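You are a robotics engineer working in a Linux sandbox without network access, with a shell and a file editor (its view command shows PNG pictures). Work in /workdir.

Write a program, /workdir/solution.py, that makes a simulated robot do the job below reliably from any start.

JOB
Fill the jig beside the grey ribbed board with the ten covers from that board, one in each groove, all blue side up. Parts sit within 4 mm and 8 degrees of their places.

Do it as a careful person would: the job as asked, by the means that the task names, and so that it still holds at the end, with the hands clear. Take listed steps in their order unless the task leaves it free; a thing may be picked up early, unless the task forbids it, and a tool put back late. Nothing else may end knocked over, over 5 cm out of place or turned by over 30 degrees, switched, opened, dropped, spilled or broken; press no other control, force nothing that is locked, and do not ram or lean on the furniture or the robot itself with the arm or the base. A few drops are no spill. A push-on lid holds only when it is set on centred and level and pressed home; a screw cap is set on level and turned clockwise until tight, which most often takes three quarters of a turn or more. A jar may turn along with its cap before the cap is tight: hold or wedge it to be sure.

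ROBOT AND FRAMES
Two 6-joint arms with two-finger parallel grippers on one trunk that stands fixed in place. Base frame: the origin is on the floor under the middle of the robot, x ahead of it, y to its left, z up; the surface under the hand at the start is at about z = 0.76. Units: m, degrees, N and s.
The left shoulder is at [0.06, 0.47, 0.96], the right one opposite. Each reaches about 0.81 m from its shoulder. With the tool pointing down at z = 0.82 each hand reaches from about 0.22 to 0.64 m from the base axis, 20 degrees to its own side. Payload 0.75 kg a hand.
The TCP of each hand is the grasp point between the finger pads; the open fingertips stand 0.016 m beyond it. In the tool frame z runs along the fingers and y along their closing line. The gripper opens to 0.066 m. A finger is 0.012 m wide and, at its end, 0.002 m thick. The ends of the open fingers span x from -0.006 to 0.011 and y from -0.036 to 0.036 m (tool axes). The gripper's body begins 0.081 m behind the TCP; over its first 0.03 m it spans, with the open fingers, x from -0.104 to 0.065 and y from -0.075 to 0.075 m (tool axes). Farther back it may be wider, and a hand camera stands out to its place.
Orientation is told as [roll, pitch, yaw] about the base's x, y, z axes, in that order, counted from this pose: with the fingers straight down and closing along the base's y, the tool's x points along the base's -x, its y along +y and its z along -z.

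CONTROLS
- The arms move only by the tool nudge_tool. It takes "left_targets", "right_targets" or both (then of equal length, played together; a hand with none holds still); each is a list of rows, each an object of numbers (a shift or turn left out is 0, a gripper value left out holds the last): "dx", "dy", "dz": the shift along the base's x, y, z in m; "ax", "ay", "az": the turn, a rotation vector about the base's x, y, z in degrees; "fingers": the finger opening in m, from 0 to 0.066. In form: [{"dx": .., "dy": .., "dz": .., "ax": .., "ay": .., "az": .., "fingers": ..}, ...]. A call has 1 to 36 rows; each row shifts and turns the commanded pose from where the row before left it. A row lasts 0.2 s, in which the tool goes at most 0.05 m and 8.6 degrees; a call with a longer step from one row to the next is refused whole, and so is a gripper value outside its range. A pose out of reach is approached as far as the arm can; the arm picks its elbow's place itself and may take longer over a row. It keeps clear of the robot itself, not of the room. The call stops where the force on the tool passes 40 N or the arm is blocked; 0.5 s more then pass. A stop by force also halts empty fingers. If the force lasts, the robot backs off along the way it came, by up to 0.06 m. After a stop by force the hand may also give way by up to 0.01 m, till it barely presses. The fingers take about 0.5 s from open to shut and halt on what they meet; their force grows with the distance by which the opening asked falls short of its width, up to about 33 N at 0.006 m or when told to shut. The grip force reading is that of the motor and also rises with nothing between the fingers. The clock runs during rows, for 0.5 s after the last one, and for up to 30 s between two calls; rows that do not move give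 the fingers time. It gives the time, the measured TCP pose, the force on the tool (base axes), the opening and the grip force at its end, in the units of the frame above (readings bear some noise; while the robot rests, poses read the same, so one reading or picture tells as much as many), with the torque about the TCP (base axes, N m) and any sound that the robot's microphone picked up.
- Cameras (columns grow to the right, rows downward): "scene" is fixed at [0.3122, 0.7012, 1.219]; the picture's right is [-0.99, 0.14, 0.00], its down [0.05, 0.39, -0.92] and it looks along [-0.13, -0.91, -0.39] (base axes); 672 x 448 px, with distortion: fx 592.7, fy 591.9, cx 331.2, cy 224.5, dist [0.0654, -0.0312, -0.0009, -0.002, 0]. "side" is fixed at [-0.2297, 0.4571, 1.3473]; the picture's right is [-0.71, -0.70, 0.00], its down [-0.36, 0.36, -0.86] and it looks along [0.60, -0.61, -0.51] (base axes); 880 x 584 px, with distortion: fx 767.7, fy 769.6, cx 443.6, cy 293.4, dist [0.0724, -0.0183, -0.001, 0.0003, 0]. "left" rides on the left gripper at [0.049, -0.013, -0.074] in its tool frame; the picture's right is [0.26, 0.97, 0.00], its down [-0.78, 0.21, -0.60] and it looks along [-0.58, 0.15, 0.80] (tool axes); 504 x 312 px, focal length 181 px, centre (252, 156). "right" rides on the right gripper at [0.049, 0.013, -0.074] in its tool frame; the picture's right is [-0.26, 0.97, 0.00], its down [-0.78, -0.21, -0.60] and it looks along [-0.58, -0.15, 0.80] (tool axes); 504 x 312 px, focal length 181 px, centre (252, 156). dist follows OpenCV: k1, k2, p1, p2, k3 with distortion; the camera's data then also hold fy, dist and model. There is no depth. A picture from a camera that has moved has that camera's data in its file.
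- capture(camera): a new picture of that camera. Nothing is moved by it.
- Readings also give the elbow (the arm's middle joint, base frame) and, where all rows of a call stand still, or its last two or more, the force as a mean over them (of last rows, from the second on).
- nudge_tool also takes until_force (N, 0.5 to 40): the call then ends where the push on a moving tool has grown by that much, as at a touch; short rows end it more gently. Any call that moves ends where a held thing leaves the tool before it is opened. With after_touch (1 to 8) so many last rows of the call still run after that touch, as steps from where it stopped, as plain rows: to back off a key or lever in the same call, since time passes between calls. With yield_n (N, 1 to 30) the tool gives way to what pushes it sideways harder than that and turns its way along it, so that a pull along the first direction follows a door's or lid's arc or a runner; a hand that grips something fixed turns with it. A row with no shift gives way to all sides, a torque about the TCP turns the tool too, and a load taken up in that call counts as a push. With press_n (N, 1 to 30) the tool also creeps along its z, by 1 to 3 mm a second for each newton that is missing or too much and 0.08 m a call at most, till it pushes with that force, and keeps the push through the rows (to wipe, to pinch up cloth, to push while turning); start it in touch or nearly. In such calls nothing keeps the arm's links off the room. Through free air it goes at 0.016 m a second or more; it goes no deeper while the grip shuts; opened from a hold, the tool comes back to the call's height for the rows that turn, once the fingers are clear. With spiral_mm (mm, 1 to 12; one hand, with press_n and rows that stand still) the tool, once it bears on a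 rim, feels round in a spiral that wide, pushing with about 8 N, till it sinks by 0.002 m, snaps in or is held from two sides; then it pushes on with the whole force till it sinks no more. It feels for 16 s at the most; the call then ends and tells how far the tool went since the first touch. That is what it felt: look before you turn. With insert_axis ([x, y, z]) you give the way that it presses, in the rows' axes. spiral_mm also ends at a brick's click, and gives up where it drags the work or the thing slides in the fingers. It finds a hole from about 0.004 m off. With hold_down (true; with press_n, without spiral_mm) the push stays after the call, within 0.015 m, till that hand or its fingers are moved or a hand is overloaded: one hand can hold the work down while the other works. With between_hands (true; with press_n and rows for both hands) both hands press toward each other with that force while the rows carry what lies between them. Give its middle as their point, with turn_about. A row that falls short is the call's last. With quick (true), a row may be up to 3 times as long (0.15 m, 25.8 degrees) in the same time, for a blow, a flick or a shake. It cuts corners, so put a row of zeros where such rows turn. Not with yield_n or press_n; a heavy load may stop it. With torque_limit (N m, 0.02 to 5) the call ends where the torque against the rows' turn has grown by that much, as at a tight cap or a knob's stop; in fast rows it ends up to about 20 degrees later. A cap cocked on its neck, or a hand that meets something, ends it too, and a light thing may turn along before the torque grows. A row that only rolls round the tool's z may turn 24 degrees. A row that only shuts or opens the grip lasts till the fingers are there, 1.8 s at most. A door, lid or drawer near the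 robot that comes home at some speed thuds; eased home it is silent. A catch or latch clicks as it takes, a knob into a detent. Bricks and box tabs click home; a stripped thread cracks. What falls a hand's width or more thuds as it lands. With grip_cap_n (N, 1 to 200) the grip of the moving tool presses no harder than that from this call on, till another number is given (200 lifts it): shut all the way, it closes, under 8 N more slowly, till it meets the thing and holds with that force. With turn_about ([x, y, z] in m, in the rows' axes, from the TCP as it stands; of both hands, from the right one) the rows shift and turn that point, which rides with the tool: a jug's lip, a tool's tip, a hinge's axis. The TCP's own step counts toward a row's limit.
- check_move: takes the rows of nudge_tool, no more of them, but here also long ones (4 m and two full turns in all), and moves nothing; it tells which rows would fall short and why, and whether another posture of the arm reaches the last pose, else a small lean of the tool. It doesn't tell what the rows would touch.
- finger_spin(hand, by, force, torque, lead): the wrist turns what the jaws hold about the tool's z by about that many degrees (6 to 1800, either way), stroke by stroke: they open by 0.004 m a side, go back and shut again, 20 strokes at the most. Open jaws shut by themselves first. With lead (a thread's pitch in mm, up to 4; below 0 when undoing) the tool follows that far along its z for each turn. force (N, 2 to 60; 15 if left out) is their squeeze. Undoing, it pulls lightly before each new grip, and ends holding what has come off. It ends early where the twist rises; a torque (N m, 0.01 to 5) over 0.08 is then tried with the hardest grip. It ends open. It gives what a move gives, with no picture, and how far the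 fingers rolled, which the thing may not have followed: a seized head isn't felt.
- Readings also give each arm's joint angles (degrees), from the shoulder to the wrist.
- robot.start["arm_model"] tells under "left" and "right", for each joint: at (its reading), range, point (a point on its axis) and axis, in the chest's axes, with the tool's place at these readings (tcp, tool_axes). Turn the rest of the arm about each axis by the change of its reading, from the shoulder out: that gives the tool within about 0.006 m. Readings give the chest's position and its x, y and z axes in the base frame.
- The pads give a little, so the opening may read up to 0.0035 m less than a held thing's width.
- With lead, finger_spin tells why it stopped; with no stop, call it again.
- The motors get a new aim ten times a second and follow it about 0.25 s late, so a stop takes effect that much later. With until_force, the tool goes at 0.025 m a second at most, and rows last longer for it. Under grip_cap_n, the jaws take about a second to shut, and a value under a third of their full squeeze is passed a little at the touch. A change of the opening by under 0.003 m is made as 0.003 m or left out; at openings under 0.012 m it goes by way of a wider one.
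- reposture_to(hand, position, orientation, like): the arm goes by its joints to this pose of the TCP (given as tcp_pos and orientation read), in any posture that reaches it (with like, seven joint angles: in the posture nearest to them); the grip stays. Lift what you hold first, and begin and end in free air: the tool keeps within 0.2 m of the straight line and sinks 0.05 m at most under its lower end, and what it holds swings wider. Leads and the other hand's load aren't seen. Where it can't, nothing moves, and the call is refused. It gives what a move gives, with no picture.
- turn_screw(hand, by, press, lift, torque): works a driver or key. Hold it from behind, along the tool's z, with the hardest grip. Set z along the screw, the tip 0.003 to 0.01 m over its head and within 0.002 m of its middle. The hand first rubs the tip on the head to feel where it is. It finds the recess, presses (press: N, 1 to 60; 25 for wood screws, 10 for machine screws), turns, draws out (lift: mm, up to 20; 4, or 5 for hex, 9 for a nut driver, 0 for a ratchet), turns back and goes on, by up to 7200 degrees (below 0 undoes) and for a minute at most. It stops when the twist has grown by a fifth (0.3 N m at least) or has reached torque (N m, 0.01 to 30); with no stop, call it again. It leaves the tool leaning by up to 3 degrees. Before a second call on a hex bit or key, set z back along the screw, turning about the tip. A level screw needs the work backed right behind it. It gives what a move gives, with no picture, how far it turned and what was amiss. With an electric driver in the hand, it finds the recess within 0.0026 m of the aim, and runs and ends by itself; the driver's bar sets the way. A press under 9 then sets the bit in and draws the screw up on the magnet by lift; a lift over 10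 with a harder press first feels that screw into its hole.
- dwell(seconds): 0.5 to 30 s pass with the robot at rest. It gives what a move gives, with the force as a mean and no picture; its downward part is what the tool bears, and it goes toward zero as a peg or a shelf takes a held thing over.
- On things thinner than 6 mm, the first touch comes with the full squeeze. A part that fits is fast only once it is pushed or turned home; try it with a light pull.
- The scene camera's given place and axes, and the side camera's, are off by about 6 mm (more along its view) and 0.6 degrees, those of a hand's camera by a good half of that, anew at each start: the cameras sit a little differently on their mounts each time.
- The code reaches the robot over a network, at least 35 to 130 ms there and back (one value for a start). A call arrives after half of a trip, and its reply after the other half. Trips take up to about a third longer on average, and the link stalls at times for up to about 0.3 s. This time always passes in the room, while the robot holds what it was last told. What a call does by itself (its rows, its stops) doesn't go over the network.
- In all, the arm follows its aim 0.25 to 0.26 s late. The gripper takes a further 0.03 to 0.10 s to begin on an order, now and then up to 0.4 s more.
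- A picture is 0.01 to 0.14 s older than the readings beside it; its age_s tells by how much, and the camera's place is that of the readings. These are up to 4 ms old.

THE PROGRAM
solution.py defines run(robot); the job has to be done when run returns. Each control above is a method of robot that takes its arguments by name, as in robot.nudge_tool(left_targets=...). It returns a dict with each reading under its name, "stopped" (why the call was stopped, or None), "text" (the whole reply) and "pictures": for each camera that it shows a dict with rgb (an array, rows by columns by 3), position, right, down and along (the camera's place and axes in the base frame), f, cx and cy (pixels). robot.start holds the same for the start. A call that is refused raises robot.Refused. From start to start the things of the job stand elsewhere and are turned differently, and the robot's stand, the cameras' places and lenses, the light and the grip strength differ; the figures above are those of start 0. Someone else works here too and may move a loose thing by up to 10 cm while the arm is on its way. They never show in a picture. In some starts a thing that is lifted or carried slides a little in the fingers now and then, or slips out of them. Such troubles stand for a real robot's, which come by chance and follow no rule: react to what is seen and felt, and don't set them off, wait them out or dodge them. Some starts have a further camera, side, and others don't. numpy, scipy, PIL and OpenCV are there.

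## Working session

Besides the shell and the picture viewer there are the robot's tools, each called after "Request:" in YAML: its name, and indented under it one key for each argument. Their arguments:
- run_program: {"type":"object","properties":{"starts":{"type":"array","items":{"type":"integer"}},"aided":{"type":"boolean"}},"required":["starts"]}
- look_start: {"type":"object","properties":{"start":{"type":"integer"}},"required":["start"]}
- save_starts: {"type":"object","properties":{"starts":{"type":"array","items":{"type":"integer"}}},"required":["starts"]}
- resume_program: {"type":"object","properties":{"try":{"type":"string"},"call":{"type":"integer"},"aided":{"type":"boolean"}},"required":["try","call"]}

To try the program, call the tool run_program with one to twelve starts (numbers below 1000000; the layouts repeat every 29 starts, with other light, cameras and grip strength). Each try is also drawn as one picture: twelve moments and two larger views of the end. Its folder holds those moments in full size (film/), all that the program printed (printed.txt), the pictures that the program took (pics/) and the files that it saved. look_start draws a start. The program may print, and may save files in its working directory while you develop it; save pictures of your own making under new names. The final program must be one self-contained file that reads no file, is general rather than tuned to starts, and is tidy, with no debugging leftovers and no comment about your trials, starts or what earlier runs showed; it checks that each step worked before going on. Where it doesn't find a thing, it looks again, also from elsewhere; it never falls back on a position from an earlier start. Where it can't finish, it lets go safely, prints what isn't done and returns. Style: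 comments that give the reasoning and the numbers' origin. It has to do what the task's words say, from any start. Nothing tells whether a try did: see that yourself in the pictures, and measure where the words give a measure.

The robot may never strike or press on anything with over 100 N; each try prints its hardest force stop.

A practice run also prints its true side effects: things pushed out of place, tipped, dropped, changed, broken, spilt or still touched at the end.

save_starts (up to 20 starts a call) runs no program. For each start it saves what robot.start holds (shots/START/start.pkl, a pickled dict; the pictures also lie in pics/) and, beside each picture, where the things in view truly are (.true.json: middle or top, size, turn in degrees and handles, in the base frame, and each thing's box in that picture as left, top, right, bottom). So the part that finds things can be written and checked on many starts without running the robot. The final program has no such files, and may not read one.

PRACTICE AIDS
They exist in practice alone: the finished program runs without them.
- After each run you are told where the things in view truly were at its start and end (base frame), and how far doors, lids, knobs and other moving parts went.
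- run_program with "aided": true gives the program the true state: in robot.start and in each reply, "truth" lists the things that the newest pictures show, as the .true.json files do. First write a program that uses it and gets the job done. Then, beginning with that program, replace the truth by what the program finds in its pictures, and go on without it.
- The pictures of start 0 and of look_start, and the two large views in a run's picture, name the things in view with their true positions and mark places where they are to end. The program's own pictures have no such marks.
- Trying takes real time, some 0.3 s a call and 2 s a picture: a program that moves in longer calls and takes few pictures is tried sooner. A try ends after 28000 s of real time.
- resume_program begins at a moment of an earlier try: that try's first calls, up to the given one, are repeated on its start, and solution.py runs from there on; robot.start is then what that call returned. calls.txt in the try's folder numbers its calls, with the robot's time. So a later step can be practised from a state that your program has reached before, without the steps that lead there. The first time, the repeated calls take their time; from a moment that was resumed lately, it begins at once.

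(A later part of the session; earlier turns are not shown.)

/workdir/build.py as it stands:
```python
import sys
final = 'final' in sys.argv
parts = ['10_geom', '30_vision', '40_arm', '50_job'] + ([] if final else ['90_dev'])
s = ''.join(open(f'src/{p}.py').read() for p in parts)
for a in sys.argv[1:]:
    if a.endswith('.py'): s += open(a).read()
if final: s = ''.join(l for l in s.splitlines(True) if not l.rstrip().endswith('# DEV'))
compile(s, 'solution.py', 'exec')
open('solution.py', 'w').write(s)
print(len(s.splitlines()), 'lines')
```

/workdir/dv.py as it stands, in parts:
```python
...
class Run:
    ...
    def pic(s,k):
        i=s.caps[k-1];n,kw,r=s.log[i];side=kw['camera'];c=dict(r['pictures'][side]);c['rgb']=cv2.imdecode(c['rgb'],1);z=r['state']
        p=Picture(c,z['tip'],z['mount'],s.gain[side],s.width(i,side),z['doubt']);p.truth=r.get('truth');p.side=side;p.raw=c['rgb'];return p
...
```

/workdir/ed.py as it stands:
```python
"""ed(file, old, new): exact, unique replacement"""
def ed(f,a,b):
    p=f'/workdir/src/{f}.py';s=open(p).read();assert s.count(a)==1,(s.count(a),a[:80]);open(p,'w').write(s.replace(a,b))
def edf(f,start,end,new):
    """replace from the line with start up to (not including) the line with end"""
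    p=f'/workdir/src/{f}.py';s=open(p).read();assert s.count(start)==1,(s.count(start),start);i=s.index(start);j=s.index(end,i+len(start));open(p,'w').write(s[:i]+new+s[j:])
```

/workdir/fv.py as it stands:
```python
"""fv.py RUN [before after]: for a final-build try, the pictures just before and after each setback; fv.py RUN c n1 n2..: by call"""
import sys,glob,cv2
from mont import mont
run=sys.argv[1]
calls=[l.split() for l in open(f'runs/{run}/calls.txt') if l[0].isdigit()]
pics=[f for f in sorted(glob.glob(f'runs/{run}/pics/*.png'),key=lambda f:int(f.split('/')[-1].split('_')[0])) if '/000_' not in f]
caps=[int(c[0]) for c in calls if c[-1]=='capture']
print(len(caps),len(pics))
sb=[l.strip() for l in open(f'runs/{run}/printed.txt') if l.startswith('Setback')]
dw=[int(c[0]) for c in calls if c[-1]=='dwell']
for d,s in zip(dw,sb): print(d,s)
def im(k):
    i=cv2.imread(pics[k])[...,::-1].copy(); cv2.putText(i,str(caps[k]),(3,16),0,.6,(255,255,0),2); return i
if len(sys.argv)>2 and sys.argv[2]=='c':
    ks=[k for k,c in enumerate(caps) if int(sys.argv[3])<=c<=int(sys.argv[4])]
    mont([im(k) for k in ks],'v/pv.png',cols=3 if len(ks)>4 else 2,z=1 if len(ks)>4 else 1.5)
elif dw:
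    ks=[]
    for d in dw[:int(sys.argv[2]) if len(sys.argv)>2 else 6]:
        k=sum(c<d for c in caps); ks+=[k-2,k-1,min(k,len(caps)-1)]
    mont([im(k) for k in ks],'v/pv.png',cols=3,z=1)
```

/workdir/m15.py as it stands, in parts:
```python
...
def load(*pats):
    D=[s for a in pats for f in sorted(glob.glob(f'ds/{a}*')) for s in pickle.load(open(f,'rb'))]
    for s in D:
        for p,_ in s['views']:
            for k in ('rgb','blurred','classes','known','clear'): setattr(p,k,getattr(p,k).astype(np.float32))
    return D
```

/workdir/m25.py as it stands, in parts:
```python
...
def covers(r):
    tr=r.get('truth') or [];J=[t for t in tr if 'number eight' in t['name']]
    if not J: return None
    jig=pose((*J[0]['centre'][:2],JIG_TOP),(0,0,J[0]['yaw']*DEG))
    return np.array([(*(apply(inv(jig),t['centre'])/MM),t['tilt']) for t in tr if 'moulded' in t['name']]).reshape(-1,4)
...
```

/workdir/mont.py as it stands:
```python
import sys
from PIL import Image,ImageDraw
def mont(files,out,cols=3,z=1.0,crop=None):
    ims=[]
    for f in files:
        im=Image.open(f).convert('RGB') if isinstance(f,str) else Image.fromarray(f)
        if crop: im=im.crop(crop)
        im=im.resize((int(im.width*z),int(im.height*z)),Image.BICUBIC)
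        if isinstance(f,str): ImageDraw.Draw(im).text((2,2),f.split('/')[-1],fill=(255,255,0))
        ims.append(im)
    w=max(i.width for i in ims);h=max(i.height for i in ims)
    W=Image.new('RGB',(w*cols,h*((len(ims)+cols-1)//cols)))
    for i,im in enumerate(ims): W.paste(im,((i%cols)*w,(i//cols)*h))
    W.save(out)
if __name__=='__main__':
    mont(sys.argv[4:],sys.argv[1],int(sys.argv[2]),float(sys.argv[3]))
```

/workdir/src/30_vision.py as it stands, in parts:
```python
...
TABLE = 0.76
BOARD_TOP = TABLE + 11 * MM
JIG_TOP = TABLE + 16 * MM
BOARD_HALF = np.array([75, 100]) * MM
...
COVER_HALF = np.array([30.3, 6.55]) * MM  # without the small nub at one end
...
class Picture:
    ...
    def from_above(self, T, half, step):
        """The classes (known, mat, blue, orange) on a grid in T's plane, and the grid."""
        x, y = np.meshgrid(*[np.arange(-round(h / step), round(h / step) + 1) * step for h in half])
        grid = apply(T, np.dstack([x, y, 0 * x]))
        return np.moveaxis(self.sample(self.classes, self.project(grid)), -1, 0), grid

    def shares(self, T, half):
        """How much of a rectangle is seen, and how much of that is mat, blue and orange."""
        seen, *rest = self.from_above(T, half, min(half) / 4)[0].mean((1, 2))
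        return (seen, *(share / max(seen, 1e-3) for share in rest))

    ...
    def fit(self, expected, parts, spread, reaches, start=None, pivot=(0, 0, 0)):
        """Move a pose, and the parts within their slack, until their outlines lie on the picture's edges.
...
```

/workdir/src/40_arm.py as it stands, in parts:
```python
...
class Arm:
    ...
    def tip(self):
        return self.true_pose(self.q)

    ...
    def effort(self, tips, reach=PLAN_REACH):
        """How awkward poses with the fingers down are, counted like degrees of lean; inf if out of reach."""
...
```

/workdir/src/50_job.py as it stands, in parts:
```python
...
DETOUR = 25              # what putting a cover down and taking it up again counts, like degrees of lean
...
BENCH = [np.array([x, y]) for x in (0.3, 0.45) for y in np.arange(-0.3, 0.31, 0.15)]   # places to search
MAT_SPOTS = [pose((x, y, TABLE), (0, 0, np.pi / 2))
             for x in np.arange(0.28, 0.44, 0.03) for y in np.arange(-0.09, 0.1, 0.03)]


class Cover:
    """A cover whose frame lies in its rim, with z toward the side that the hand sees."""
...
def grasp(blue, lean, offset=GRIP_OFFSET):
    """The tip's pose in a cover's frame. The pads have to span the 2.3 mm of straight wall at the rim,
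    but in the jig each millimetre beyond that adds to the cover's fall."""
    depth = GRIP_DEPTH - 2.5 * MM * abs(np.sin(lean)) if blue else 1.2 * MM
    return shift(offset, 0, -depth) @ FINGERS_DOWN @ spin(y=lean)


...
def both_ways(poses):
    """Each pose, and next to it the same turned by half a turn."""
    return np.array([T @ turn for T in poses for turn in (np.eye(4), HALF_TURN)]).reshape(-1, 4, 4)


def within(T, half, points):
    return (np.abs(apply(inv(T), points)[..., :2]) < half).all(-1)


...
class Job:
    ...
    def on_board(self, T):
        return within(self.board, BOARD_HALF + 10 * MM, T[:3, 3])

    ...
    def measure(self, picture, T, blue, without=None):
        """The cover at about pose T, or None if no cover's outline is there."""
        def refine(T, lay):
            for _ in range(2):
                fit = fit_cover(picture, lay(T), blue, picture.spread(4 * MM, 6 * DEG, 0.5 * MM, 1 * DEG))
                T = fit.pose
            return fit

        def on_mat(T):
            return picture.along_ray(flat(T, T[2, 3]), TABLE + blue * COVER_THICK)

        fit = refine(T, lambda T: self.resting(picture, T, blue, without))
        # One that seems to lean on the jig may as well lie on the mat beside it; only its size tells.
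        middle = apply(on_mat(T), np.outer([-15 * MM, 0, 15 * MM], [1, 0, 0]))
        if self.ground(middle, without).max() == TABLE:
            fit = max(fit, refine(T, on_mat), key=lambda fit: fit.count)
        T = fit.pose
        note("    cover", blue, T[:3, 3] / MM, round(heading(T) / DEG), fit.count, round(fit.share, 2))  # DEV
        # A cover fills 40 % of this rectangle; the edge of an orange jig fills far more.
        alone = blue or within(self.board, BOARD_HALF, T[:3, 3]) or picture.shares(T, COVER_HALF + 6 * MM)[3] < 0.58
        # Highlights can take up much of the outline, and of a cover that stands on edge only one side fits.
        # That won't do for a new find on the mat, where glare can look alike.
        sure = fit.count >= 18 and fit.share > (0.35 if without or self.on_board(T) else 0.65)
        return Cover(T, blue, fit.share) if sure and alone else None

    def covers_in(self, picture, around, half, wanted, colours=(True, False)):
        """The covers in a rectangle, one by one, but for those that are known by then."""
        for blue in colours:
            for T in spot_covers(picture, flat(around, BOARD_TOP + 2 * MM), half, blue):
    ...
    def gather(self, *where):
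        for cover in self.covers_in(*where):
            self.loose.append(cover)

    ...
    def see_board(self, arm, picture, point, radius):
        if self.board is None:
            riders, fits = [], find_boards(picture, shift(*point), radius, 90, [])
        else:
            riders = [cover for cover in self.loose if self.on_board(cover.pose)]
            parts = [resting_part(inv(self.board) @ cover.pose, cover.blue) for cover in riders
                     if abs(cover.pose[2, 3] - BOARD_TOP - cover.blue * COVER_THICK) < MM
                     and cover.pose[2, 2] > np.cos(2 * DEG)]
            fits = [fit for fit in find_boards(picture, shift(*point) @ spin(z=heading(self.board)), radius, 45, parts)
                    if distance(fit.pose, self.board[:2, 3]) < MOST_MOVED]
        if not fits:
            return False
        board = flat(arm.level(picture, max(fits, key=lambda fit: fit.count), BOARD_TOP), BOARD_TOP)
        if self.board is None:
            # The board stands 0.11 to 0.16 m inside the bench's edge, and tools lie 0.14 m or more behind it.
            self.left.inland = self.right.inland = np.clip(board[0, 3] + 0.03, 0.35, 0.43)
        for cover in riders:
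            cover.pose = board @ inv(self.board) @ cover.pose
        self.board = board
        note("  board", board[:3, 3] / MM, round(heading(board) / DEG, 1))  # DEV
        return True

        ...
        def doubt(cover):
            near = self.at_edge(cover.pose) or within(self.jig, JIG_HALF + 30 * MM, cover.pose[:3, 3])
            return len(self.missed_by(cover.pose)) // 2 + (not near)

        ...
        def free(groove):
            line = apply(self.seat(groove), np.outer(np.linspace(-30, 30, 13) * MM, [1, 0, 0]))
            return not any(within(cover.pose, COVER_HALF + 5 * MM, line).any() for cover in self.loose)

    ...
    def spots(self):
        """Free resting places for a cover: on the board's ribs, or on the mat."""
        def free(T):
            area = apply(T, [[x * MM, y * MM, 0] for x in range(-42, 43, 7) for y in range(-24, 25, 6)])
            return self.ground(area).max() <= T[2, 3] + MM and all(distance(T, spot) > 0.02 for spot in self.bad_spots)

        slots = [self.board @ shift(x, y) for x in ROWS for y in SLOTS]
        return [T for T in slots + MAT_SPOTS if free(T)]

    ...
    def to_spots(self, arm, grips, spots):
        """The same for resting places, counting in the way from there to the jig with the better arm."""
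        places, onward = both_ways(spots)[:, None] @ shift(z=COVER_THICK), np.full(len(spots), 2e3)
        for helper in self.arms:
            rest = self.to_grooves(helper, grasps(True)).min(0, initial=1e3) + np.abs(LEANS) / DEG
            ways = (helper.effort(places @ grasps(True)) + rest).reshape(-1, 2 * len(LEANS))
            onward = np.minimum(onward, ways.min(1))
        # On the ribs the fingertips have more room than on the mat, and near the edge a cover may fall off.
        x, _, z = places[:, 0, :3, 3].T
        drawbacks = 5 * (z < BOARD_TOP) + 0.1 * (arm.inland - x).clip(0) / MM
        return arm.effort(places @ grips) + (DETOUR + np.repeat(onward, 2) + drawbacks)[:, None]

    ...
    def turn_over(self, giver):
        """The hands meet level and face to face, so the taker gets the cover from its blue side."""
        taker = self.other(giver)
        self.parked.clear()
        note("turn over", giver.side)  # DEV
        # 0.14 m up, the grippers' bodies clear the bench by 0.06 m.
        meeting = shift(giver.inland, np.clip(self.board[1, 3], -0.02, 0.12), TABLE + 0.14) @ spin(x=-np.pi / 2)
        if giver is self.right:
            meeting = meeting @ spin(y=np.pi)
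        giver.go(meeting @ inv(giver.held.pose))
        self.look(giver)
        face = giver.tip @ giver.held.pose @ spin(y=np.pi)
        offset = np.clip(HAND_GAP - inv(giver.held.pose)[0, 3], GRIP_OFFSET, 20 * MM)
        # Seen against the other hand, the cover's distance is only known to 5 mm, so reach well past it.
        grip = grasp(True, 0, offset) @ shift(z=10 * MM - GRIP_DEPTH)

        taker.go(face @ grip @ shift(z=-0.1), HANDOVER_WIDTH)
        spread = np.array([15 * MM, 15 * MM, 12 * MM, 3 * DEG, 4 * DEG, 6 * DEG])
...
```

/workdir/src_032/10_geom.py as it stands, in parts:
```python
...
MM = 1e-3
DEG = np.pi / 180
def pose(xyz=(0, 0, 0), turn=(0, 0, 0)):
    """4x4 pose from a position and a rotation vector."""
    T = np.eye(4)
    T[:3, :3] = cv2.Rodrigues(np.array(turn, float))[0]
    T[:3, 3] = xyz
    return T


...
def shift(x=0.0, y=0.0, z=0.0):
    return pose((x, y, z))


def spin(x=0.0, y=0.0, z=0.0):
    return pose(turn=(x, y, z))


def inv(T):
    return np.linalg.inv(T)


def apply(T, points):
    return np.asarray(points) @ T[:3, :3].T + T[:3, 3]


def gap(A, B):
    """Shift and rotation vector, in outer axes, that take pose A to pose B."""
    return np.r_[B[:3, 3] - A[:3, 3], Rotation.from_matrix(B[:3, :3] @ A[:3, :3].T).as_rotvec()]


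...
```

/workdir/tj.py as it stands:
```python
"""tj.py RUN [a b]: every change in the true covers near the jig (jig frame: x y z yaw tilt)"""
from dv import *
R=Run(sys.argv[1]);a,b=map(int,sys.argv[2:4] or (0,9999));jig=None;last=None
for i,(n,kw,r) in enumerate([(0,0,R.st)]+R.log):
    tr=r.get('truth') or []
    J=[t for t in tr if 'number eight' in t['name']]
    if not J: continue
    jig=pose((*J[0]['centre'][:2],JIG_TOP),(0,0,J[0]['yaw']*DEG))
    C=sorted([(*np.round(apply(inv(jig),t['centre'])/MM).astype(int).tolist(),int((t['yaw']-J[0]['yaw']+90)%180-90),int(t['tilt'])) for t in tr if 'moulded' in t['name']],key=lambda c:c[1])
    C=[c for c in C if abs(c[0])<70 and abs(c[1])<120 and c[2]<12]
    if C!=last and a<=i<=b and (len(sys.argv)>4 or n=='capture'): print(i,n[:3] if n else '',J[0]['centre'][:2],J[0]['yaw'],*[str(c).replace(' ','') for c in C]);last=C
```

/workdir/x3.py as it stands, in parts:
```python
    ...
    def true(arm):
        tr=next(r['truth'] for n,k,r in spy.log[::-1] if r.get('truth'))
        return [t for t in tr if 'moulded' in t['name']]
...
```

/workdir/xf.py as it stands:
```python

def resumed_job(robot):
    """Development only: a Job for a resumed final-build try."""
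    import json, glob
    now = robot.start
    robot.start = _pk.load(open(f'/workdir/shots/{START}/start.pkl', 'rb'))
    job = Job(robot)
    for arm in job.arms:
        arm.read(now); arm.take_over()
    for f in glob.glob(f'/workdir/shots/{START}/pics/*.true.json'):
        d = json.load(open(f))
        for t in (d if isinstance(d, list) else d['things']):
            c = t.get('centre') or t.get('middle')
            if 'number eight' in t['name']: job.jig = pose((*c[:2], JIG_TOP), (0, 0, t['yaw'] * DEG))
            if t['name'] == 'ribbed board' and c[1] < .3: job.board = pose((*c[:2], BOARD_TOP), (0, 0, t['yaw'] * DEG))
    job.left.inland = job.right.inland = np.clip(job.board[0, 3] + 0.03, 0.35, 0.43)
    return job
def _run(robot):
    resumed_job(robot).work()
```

View /workdir/v/pv.png

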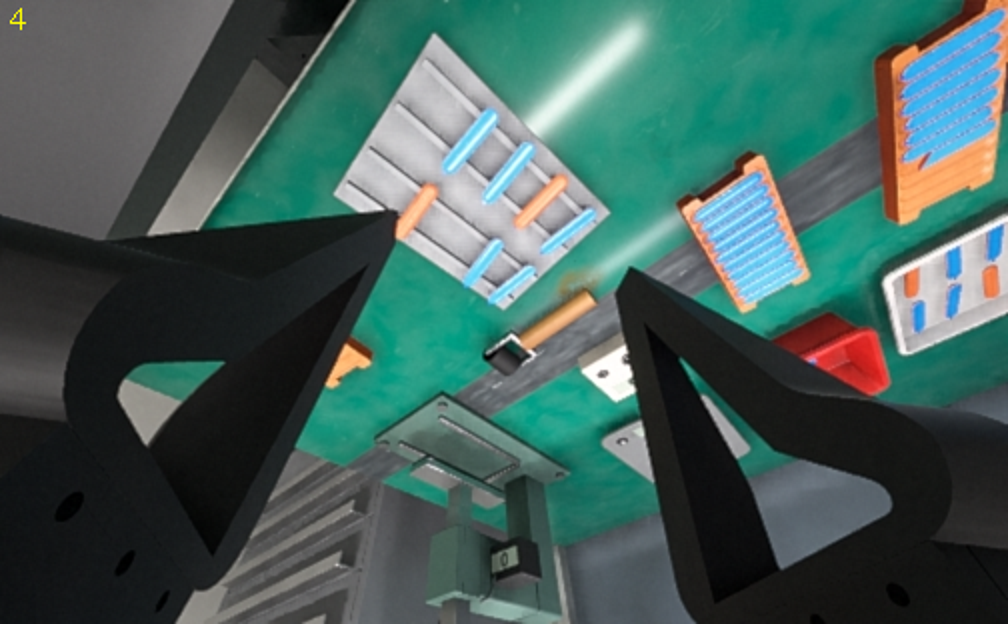

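```bash
cd /workdir && cat > e1.py <<'E'
from ed import *
ed('50_job', """        # That won't do for a new find on the mat, where glare can look alike.
        sure = fit.count >= 18 and fit.share > (0.35 if without or self.on_board(T) else 0.65)
""", """        # That won't do for a new find on the mat, where glare can look alike, nor where the colour has a gap.
        known, _, *colours = picture.from_above(T, COVER_HALF - [5 * MM, MM], 1.5 * MM)[0].mean(1)
        unbroken = np.mean(sum(colours) < 0.2 * known) < 0.1
        note("     gap", np.mean(sum(colours) < 0.2 * known))  # DEV
        sure = fit.count >= 18 and fit.share > (0.35 if unbroken and (without or self.on_board(T)) else 0.65)
""")
E
python3 e1.py; cat > m44.py <<'E'
from dv import *
import glob
res=[]
def note(*a):
    if a[0].strip()=='cover': res.append(list(a[1:]))
    if a[0].strip()=='gap': res[-1].append(a[1])
class A:
    def level(s,p,fit,h):
        turn=spin(*np.cross(fit.pose[:3,2],[0,0,1]));pv=shift(*p.tip[:3,3]);ch=pv@turn@inv(pv);rise=h-(ch@fit.pose)[2,3]
        p.tip=shift(z=rise)@ch@p.tip;p.doubt=np.array([fit.doubt[2],fit.doubt[3:5].max()]);return shift(z=rise)@ch@fit.pose
for name in sys.argv[1:]:
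    R=Run(name)
    for k in range(1,len(R.caps)+1):
        p=R.pic(k)
        B=[t for t in p.truth or [] if t['name']=='ribbed board' and t['centre'][1]<.3]
        if p.tip[2,3]<.9 or p.tip[2,2]>-.9: continue
        tr=[t for n,kw,r in R.log[:R.caps[k-1]+1][::-1] for t in r.get('truth') or [] if t['name']=='ribbed board' and t['centre'][1]<.3]+[t for t in R.st.get('truth',[]) if t['name']=='ribbed board']
        if not tr: continue
        j=Job.__new__(Job);j.jig=None;j.loose=[];j.filled=np.zeros(10,bool);j.left=j.right=A()
        j.board=pose((*tr[0]['centre'][:2],BOARD_TOP),(0,0,tr[0]['yaw']*DEG));true=j.board
        if not j.see_board(A(),p,j.board[:2,3],.04): continue
        res.clear();j.gather(p,j.board,BOARD_HALF+10*MM,j.on_board)
        C=[t for t in p.truth if 'moulded' in t['name']]
        for b,x,h,c,s,g in res:
            if (.3<s<.7 and c>=18) or (s>=.7 and g>=.1):
                w=apply(true@inv(j.board),x*MM);t=min(C,key=lambda t:np.linalg.norm(t['centre'][:2]-w[:2]),default=None)
                print(name,k,b,x.round(),h,c,s,'gap',round(g,2),t and (round(np.linalg.norm(t['centre'][:2]-w[:2])*1e3),t['yaw'],t['tilt']))
E
timeout 560 python3 m44.py 038_start100 034_start66 032_start6{1,2,3,5,7} 029_start14 028_start12; python3 tj.py 038_start100 | tail -5
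```

```text
5 cap [0.32, -0.14] -96.0 (0,-66,0,0,0) (-1,-52,0,0,0) (-2,-39,1,0,15)
```

```bash
cd /workdir && sed -i 's/^class A:/import dv; dv.note=note\nclass A:/' m44.py && timeout 560 python3 m44.py 038_start100 034_start66 032_start6{1,2,3,5,7} 029_start14 028_start12
```

```text
038_start100 4 True [427.  71. 781.] -167 32 0.55 gap 0.31 (24, -88.0, 0)
034_start66 12 False [328.  24. 763.] 172 26 0.45 gap 0.0 (6, 172.0, 105)
034_start66 42 False [331.  24. 763.] 172 26 0.45 gap 0.0 (5, 172.0, 105)
034_start66 43 False [336.  30. 763.] 173 27 0.47 gap 0.0 (4, 172.0, 105)
034_start66 58 False [330.  24. 763.] 172 26 0.45 gap 0.0 (6, 172.0, 105)
034_start66 59 False [373. -33. 769.] -89 45 0.78 gap 0.11 (7, -94.0, 180)
034_start66 96 False [330.  24. 763.] 172 26 0.45 gap 0.0 (5, 172.0, 105)
032_start63 2 True [376. 142. 776.] -103 18 1.0 gap 0.14 (3, -94.0, 0)
032_start63 43 True [475.  76. 765.] -97 23 0.4 gap 0.0 (67, -102.0, 0)
032_start67 1 True [411. -14. 781.] 177 38 0.66 gap 0.23 (25, -95.0, 0)
```

```bash
cd /workdir && cat > e1.py <<'E'
from ed import *
edf('50_job', """        # A cover fills 40 % of this rectangle;""", """        return Cover(T, blue, fit.share) if sure""", """        # A cover fills 40 % of this rectangle; the edge of an orange jig fills far more.
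        alone = blue or within(self.board, BOARD_HALF, T[:3, 3]) or picture.shares(T, COVER_HALF + 6 * MM)[3] < 0.58
        # Highlights can take up much of the outline, and of a cover that stands on edge only one side fits.
        # That won't do for a new find on the mat, where glare can look alike, nor for one that bridges two covers.
        known, _, *colours = picture.from_above(T, COVER_HALF - [5 * MM, MM], 1.5 * MM)[0].mean(1)
        broken = np.mean(sum(colours) < 0.2 * known) > 0.1
        note("     gap", np.mean(sum(colours) < 0.2 * known))  # DEV
        least = 0.75 if broken else 0.35 if without or within(self.board, BOARD_HALF - 10 * MM, T[:3, 3]) else 0.65
        sure = fit.count >= 18 and fit.share > least
""")
E
cat ed.py; python3 e1.py; sed -n '/def measure/,/def covers_in/p' src/50_job.py; python3 fv.py 036_start103
```

```text
"""ed(file, old, new): exact, unique replacement"""
def ed(f,a,b):
    p=f'/workdir/src/{f}.py';s=open(p).read();assert s.count(a)==1,(s.count(a),a[:80]);open(p,'w').write(s.replace(a,b))
def edf(f,start,end,new):
    """replace from the line with start up to (not including) the line with end"""
    p=f'/workdir/src/{f}.py';s=open(p).read();assert s.count(start)==1,(s.count(start),start);i=s.index(start);j=s.index(end,i+len(start));open(p,'w').write(s[:i]+new+s[j:])
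    def measure(self, picture, T, blue, without=None):
        """The cover at about pose T, or None if no cover's outline is there."""
        def refine(T, lay):
            for _ in range(2):
                fit = fit_cover(picture, lay(T), blue, picture.spread(4 * MM, 6 * DEG, 0.5 * MM, 1 * DEG))
                T = fit.pose
            return fit

        def on_mat(T):
            return picture.along_ray(flat(T, T[2, 3]), TABLE + blue * COVER_THICK)

        fit = refine(T, lambda T: self.resting(picture, T, blue, without))
        # One that seems to lean on the jig may as well lie on the mat beside it; only its size tells.
        middle = apply(on_mat(T), np.outer([-15 * MM, 0, 15 * MM], [1, 0, 0]))
        if self.ground(middle, without).max() == TABLE:
            fit = max(fit, refine(T, on_mat), key=lambda fit: fit.count)
        T = fit.pose
        note("    cover", blue, T[:3, 3] / MM, round(heading(T) / DEG), fit.count, round(fit.share, 2))  # DEV
        # A cover fills 40 % of this rectangle; the edge of an orange jig fills far more.
        alone = blue or within(self.board, BOARD_HALF, T[:3, 3]) or picture.shares(T, COVER_HALF + 6 * MM)[3] < 0.58
        # Highlights can take up much of the outline, and of a cover that stands on edge only one side fits.
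        # That won't do for a new find on the mat, where glare can look alike, nor for one that bridges two covers.
        known, _, *colours = picture.from_above(T, COVER_HALF - [5 * MM, MM], 1.5 * MM)[0].mean(1)
        broken = np.mean(sum(colours) < 0.2 * known) > 0.1
        note("     gap", np.mean(sum(colours) < 0.2 * known))  # DEV
        least = 0.75 if broken else 0.35 if without or within(self.board, BOARD_HALF - 10 * MM, T[:3, 3]) else 0.65
        sure = fit.count >= 18 and fit.share > least
        return Cover(T, blue, fit.share) if sure and alone else None

    def covers_in(self, picture, around, half, wanted, colours=(True, False)):
144 144
125 Setback: a cover may not lie level in its groove.
248 Setback: the right hand has lost its cover.
443 Setback: the right hand has lost its cover.
```

View /workdir/v/pv.png

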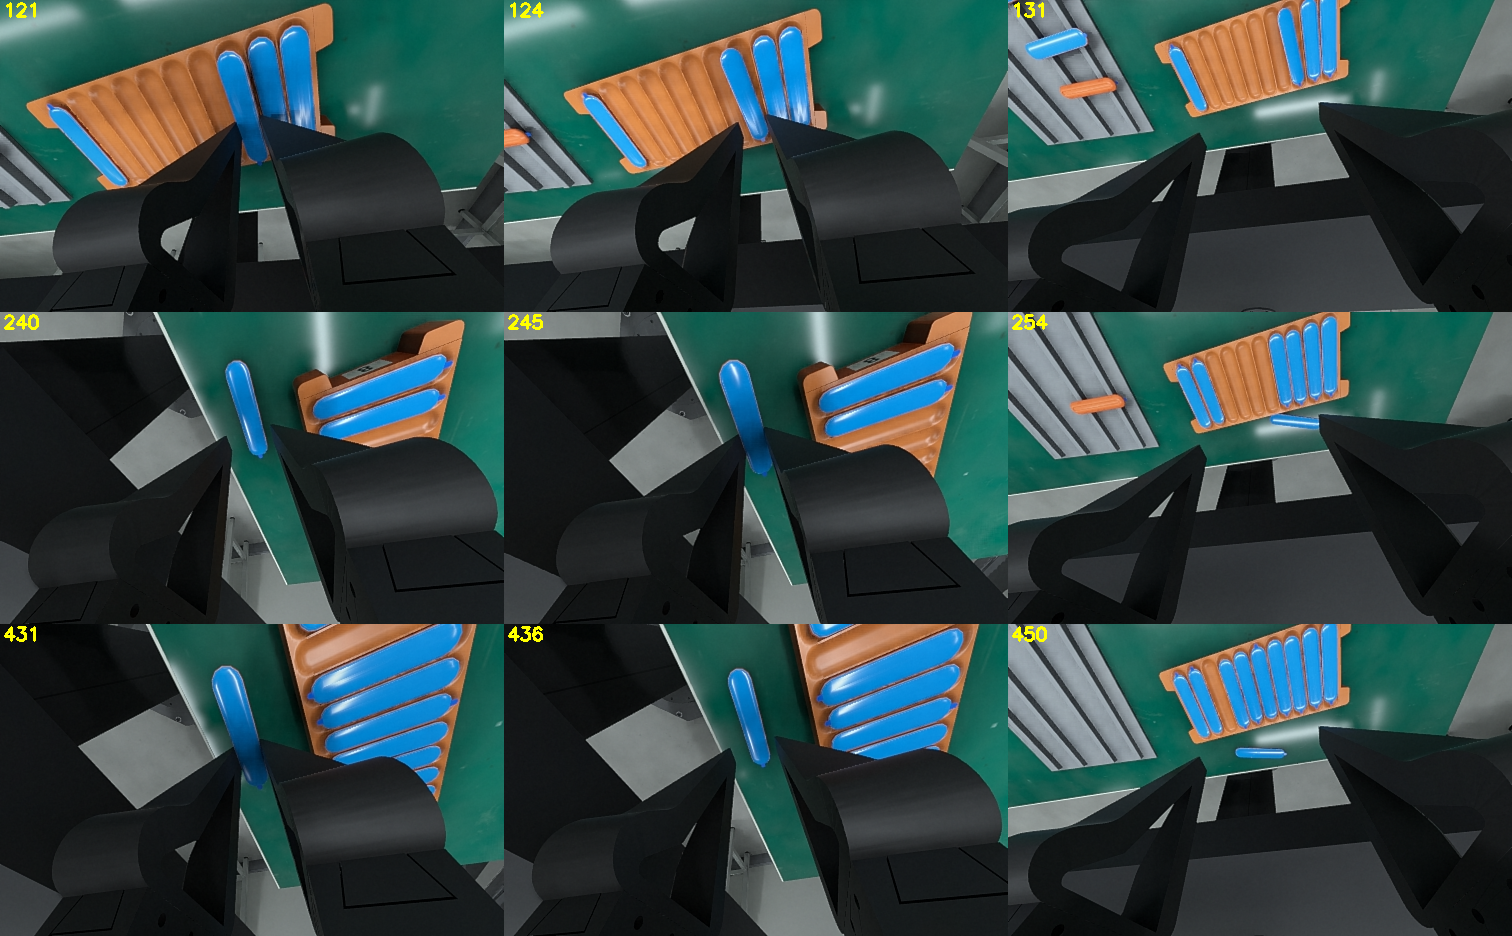

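```bash
cd /workdir && cat > e1.py <<'E'
from ed import *
ed('50_job', """MAT_SPOTS = [pose((x, y, TABLE), (0, 0, np.pi / 2))
             for x in np.arange(0.28, 0.44, 0.03) for y in np.arange(-0.09, 0.1, 0.03)]
""", """MAT_SPOTS = [pose((x, y, TABLE), (0, 0, np.pi / 2))   # x counts from the line over which covers are carried
             for x in np.arange(-0.08, 0.05, 0.02) for y in np.arange(-0.15, 0.1, 0.03)]
""")
ed('50_job', "        return [T for T in slots + MAT_SPOTS if free(T)]", "        return [T for T in slots + list(shift(self.left.inland) @ MAT_SPOTS) if free(T)]")
ed('50_job', "np.clip(board[0, 3] + 0.03, 0.35, 0.43)", "np.clip(board[0, 3] + 0.03, 0.35, 0.46)")
ed('50_job', """        meeting = shift(giver.inland, np.clip(self.board[1, 3], -0.02, 0.12), TABLE + 0.14) @ spin(x=-np.pi / 2)
        if giver is self.right:
            meeting = meeting @ spin(y=np.pi)
""", """        meeting = shift(min(giver.inland, 0.43), np.clip(self.board[1, 3], -0.02, 0.12), TABLE + 0.14)
        meeting = meeting @ spin(x=-np.pi / 2) @ spin(y=np.pi * (giver is self.right))
""")
E
python3 e1.py; sed -i 's/0.35, 0.43)/0.35, 0.46)/' xf.py; cat > m45.py <<'E'
from dv import *
import json,glob
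class R: pass
r=R(); r.start=pickle.load(open(f'shots/0/start.pkl','rb'))
j=Job(r)
for s in range(29):
    C={}
    for f in glob.glob(f'shots/{s}/pics/*.true.json'):
        d=json.load(open(f))
        for t in (d if isinstance(d,list) else d['things']):
            c=t.get('centre') or t.get('middle')
            if 'number eight' in t['name']: j.jig=pose((*c[:2],JIG_TOP),(0,0,t['yaw']*DEG))
            if t['name']=='ribbed board' and c[1]<.3: j.board=pose((*c[:2],BOARD_TOP),(0,0,t['yaw']*DEG))
            if 'moulded' in t['name']: C[tuple(c)]=Cover(pose((*c[:2],BOARD_TOP+.005),(0,0,t['yaw']*DEG)),True)
    j.left.inland=j.right.inland=np.clip(j.board[0,3]+.03,.35,.46)
    out=[]
    for loose in (list(C.values()),[]):
        j.loose=loose; spots=j.spots()
        for arm in j.arms:
            e=j.to_spots(arm,grasp(True,0)[None],spots)
            T=both_ways(spots)[e.argmin()]
            out.append(f"{arm.side[0]} n={np.isfinite(e).sum()//2:2d} e={e.min():4.0f} {(T[:3,3]*1e3).round()}")
    print(s,(j.board[:2,3]*1e3).round(),len(C),' | '.join(out))
E
python3 m45.py
```

```text
Traceback (most recent call last):
  File "/workdir/m45.py", line 21, in <module>
    T=both_ways(spots)[e.argmin()]
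                       ~~~~~~~~^^
ValueError: attempt to get argmin of an empty sequence
```

```bash
cd /workdir && sed -i 's/for loose in (list(C.values()),\[\]):/for loose in (sorted(C.values(),key=lambda c:-c.pose[0,3]-c.pose[1,3])[1:],[]):/; s/            T=both_ways(spots)\[e.argmin()\]/            if not e.size: out.append("none"); continue\n            T=both_ways(spots)[e.argmin()]/' m45.py && python3 m45.py
```

```text
0 [338.  73.] 10 l n= 1 e=  56 [422.  95. 771.] | r n= 0 e= inf [422.  95. 771.] | l n=10 e=  46 [369.  28. 771.] | r n= 1 e=  60 [254.  51. 771.]
1 [408. -16.] 10 l n= 0 e= inf [484.  26. 771.] | r n= 0 e= inf [484.  26. 771.] | l n= 4 e=  47 [328.  18. 771.] | r n= 6 e=  39 [410. -54. 771.]
2 [329.  56.] 10 l n= 1 e=  66 [412.  81. 771.] | r n= 0 e= inf [412.  81. 771.] | l n=10 e=  43 [362.  12. 771.] | r n= 3 e=  48 [362.  12. 771.]
3 [355.  95.] 10 l n= 5 e=  48 [305. -30. 760.] | r n=18 e=  39 [385. -90. 760.] | l n=14 e=  48 [305. -30. 760.] | r n=18 e=  39 [385. -90. 760.]
4 [358.  59.] 10 l n= 1 e=  53 [439.  90. 771.] | r n= 0 e= inf [439.  90. 771.] | l n= 9 e=  44 [316.  25. 771.] | r n= 3 e=  45 [316.  25. 771.]
5 [356.  98.] 10 l n= 5 e=  48 [306. -30. 760.] | r n=11 e=  41 [386. -30. 760.] | l n=14 e=  48 [306. -30. 760.] | r n=11 e=  41 [386. -30. 760.]
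6 [371.  79.] 10 l n= 1 e=  62 [448. 118. 771.] | r n= 5 e=  39 [ 421. -150.  760.] | l n=10 e=  47 [294.  40. 771.] | r n= 7 e=  39 [ 421. -150.  760.]
7 [344.  65.] 10 l n= 2 e=  57 [294. -60. 760.] | r n= 1 e=  46 [294. -60. 760.] | l n=11 e=  43 [304.  28. 771.] | r n= 4 e=  44 [304.  28. 771.]
8 [334.  26.] 10 l n= 1 e=  60 [416.  54. 771.] | r n= 0 e= inf [416.  54. 771.] | l n= 9 e=  40 [329. -12. 771.] | r n= 4 e=  37 [368. -16. 771.]
9 [363.  52.] 10 l n= 1 e=  78 [442.  89. 771.] | r n= 3 e=  44 [ 313. -150.  760.] | l n= 9 e=  43 [323.  15. 771.] | r n= 6 e=  43 [323.  15. 771.]
10 [335.  82.] 10 l n= 1 e=  57 [401. 139. 771.] | r n= 2 e=  42 [405. -60. 760.] | l n= 7 e=  46 [307.  35. 771.] | r n= 4 e=  42 [405. -60. 760.]
11 [429. 104.] 10 l n= 1 e=  77 [511. 132. 771.] | r n= 1 e=  42 [ 499. -150.  760.] | l n= 9 e=  65 [347.  76. 771.] | r n= 1 e=  42 [ 499. -150.  760.]
12 [383. 198.] 10 l n= 2 e=  36 [462. 233. 771.] | r n=15 e=  42 [ 413. -150.  760.] | l n=11 e=  35 [423. 235. 771.] | r n=15 e=  42 [ 413. -150.  760.]
13 [356. 108.] 10 l n= 4 e=  49 [306. -30. 760.] | r n=12 e=  40 [386. -60. 760.] | l n=13 e=  49 [306. -30. 760.] | r n=13 e=  40 [386. -60. 760.]
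14 [341. 101.] 10 l n= 5 e=  47 [311. -30. 760.] | r n= 7 e=  41 [371. -30. 760.] | l n=14 e=  47 [311. -30. 760.] | r n= 7 e=  41 [371. -30. 760.]
15 [383.  44.] 10 l n= 1 e=1035 [459.  86. 771.] | r n=15 e=  40 [ 413. -150.  760.] | l n= 8 e=  45 [346.   4. 771.] | r n=18 e=  40 [ 413. -150.  760.]
16 [398. 112.] 10 l n= 1 e=  50 [478. 146. 771.] | r n=13 e=  40 [ 428. -150.  760.] | l n=10 e=  49 [439. 148. 771.] | r n=13 e=  40 [ 428. -150.  760.]
17 [368.  65.] 10 l n= 1 e=  49 [446. 103. 771.] | r n= 7 e=  41 [ 438. -150.  760.] | l n= 9 e=  47 [290.  27. 771.] | r n= 9 e=  41 [ 438. -150.  760.]
18 [384. 115.] 10 l n= 2 e=  57 [334. -30. 760.] | r n=13 e=  43 [ 394. -150.  760.] | l n=11 e=  57 [334. -30. 760.] | r n=13 e=  43 [ 394. -150.  760.]
19 [374. 123.] 10 l n= 8 e=  48 [344.   0. 760.] | r n=10 e=  46 [364. -30. 760.] | l n=17 e=  48 [344.   0. 760.] | r n=10 e=  46 [364. -30. 760.]
20 [342. -31.] 10 l n= 7 e=  61 [292.  90. 760.] | r n= 0 e= inf [422.   3. 771.] | l n=13 e=  38 [344.   7. 771.] | r n= 8 e=  34 [379. -71. 771.]
21 [328. 106.] 10 l n= 8 e=  47 [298. -30. 760.] | r n=10 e=  41 [358. -30. 760.] | l n=17 e=  47 [298. -30. 760.] | r n=10 e=  41 [358. -30. 760.]
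22 [413.  91.] 10 l n= 2 e=  62 [363. -30. 760.] | r n= 2 e=  49 [383. -30. 760.] | l n=10 e=  59 [333.  59. 771.] | r n= 2 e=  49 [383. -30. 760.]
23 [344.  96.] 10 l n= 4 e=  48 [314. -30. 760.] | r n=12 e=  42 [ 314. -150.  760.] | l n=13 e=  48 [314. -30. 760.] | r n=12 e=  42 [ 314. -150.  760.]
24 [340.  94.] 10 l n= 3 e=  53 [350. -30. 760.] | r n= 8 e=  42 [370. -30. 760.] | l n=10 e=  46 [274.  37. 771.] | r n=10 e=  42 [370. -30. 760.]
25 [340.  99.] 10 l n= 2 e=  58 [290. -60. 760.] | r n= 1 e=  48 [290. -60. 760.] | l n= 9 e=  47 [272.  46. 771.] | r n= 2 e=  48 [290. -60. 760.]
26 [352.  91.] 10 l n= 1 e=  53 [435. 118. 771.] | r n= 3 e=  38 [ 402. -150.  760.] | l n=10 e=  51 [347.  53. 771.] | r n= 3 e=  38 [ 402. -150.  760.]
27 [371.  89.] 10 l n= 1 e=  64 [321. -60. 760.] | r n= 4 e=  46 [ 321. -150.  760.] | l n=10 e=  52 [294.  48. 771.] | r n= 5 e=  46 [ 321. -150.  760.]
28 [385. 115.] 10 l n= 2 e=  51 [335.   0. 760.] | r n= 1 e=  51 [335.   0. 760.] | l n=11 e=  51 [335.   0. 760.] | r n= 1 e=  51 [335.   0. 760.]
```

```bash
cd /workdir && cat > e1.py <<'E'
from ed import *
ed('50_job', "for x in np.arange(-0.08, 0.05, 0.02) for y in np.arange(-0.15, 0.1, 0.03)]", "for x in np.arange(-0.08, 0.05, 0.02) for y in np.arange(-0.33, 0.28, 0.03)]")
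edf('50_job', "        # On the ribs the fingertips have more room than on the mat, and near", "        return arm.effort(places @ grips) + (DETOUR", """        # On the ribs the fingertips have more room than on the mat; far to the side, neither the board
        # nor the jig is in view to level the hand by; and near the bench's edge a cover may fall off.
        x, y, z = places[:, 0, :3, 3].T
        drawbacks = (z < BOARD_TOP) * (5 + 0.05 * np.abs(y) / MM) + 0.1 * (arm.inland - x).clip(0) / MM
""")
E
python3 e1.py; time python3 m45.py
```

```text
0 [338.  73.] 10 l n=22 e=  56 [422.  95. 771.] | r n=35 e=  47 [ 368. -210.  760.] | l n=31 e=  46 [369.  28. 771.] | r n=36 e=  47 [ 368. -210.  760.]
1 [408. -16.] 10 l n=42 e=  86 [358. 120. 760.] | r n= 7 e=  50 [ 478. -210.  760.] | l n=46 e=  47 [328.  18. 771.] | r n=13 e=  39 [410. -54. 771.]
2 [329.  56.] 10 l n=27 e=  66 [412.  81. 771.] | r n=35 e=  48 [ 359. -210.  760.] | l n=36 e=  43 [362.  12. 771.] | r n=38 e=  48 [ 359. -210.  760.]
3 [355.  95.] 10 l n=21 e=  50 [305. -30. 760.] | r n=39 e=  43 [385. -60. 760.] | l n=30 e=  50 [305. -30. 760.] | r n=39 e=  43 [385. -60. 760.]
4 [358.  59.] 10 l n=27 e=  53 [439.  90. 771.] | r n=42 e=  47 [ 388. -180.  760.] | l n=35 e=  44 [316.  25. 771.] | r n=45 e=  45 [316.  25. 771.]
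5 [356.  98.] 10 l n=19 e=  50 [306. -30. 760.] | r n=35 e=  42 [386. -30. 760.] | l n=28 e=  50 [306. -30. 760.] | r n=35 e=  42 [386. -30. 760.]
6 [371.  79.] 10 l n=22 e=  62 [448. 118. 771.] | r n=43 e=  45 [441. -90. 760.] | l n=31 e=  47 [294.  40. 771.] | r n=45 e=  45 [441. -90. 760.]
7 [344.  65.] 10 l n=23 e=  60 [294. -60. 760.] | r n=25 e=  47 [ 414. -180.  760.] | l n=32 e=  43 [304.  28. 771.] | r n=28 e=  44 [304.  28. 771.]
8 [334.  26.] 10 l n=34 e=  60 [416.  54. 771.] | r n=24 e=  48 [ 364. -270.  760.] | l n=42 e=  40 [329. -12. 771.] | r n=28 e=  37 [368. -16. 771.]
9 [363.  52.] 10 l n=29 e=  78 [442.  89. 771.] | r n=15 e=  50 [313. -90. 760.] | l n=37 e=  43 [323.  15. 771.] | r n=18 e=  43 [323.  15. 771.]
10 [335.  82.] 10 l n=18 e=  57 [401. 139. 771.] | r n=29 e=  45 [405. -60. 760.] | l n=24 e=  46 [307.  35. 771.] | r n=31 e=  45 [405. -60. 760.]
11 [429. 104.] 10 l n=15 e=  77 [511. 132. 771.] | r n=32 e=  49 [ 499. -150.  760.] | l n=23 e=  65 [347.  76. 771.] | r n=32 e=  49 [ 499. -150.  760.]
12 [383. 198.] 10 l n= 2 e=  36 [462. 233. 771.] | r n=57 e=  48 [ 413. -120.  760.] | l n=11 e=  35 [423. 235. 771.] | r n=57 e=  48 [ 413. -120.  760.]
13 [356. 108.] 10 l n=18 e=  50 [306. -30. 760.] | r n=41 e=  43 [386. -30. 760.] | l n=27 e=  50 [306. -30. 760.] | r n=42 e=  43 [386. -30. 760.]
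14 [341. 101.] 10 l n=19 e=  49 [311. -30. 760.] | r n=38 e=  42 [371. -30. 760.] | l n=28 e=  49 [311. -30. 760.] | r n=38 e=  42 [371. -30. 760.]
15 [383.  44.] 10 l n=29 e=1035 [459.  86. 771.] | r n=49 e=  47 [413. -90. 760.] | l n=36 e=  45 [346.   4. 771.] | r n=52 e=  45 [346.   4. 771.]
16 [398. 112.] 10 l n=15 e=  50 [478. 146. 771.] | r n=47 e=  45 [428. -60. 760.] | l n=24 e=  49 [439. 148. 771.] | r n=47 e=  45 [428. -60. 760.]
17 [368.  65.] 10 l n=22 e=  49 [446. 103. 771.] | r n=38 e=  45 [398. -60. 760.] | l n=30 e=  47 [290.  27. 771.] | r n=40 e=  45 [398. -60. 760.]
18 [384. 115.] 10 l n=16 e=  59 [334. -30. 760.] | r n=50 e=  51 [ 394. -150.  760.] | l n=25 e=  59 [334. -30. 760.] | r n=50 e=  51 [ 394. -150.  760.]
19 [374. 123.] 10 l n=17 e=  48 [344.  -0. 760.] | r n=38 e=  47 [364. -30. 760.] | l n=26 e=  48 [344.  -0. 760.] | r n=38 e=  47 [364. -30. 760.]
20 [342. -31.] 10 l n=49 e=  63 [422.   3. 771.] | r n=15 e=  48 [ 372. -300.  760.] | l n=55 e=  38 [344.   7. 771.] | r n=23 e=  34 [379. -71. 771.]
21 [328. 106.] 10 l n=22 e=  48 [298. -30. 760.] | r n=38 e=  42 [358. -30. 760.] | l n=31 e=  48 [298. -30. 760.] | r n=38 e=  42 [358. -30. 760.]
22 [413.  91.] 10 l n=20 e=  63 [363. -30. 760.] | r n=34 e=  50 [ 443. -210.  760.] | l n=28 e=  59 [333.  59. 771.] | r n=34 e=  50 [ 443. -210.  760.]
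23 [344.  96.] 10 l n=19 e=  50 [314. -30. 760.] | r n=28 e=  46 [334. -60. 760.] | l n=28 e=  50 [314. -30. 760.] | r n=28 e=  46 [334. -60. 760.]
24 [340.  94.] 10 l n=18 e=  54 [350. -30. 760.] | r n=43 e=  44 [370. -30. 760.] | l n=25 e=  46 [274.  37. 771.] | r n=45 e=  44 [370. -30. 760.]
25 [340.  99.] 10 l n=16 e=  60 [408. 152. 771.] | r n=40 e=  48 [ 370. -210.  760.] | l n=23 e=  47 [272.  46. 771.] | r n=41 e=  48 [ 370. -210.  760.]
26 [352.  91.] 10 l n=18 e=  53 [435. 118. 771.] | r n=38 e=  46 [ 422. -120.  760.] | l n=27 e=  51 [347.  53. 771.] | r n=38 e=  46 [ 422. -120.  760.]
27 [371.  89.] 10 l n=22 e=  66 [448. 130. 771.] | r n=43 e=  48 [ 401. -180.  760.] | l n=31 e=  52 [294.  48. 771.] | r n=44 e=  48 [ 401. -180.  760.]
28 [385. 115.] 10 l n=14 e=  51 [335.  -0. 760.] | r n=28 e=  51 [335.  -0. 760.] | l n=23 e=  51 [335.  -0. 760.] | r n=28 e=  51 [335.  -0. 760.]
real	0m2.800s
user	0m2.931s
sys	0m0.068s
```

```bash
cd /workdir && cp -r src src_039 && python3 build.py final; awk 'length>120' solution.py; grep -n "note(\|trace(\|DEV" solution.py
```

```text
1732 lines
```

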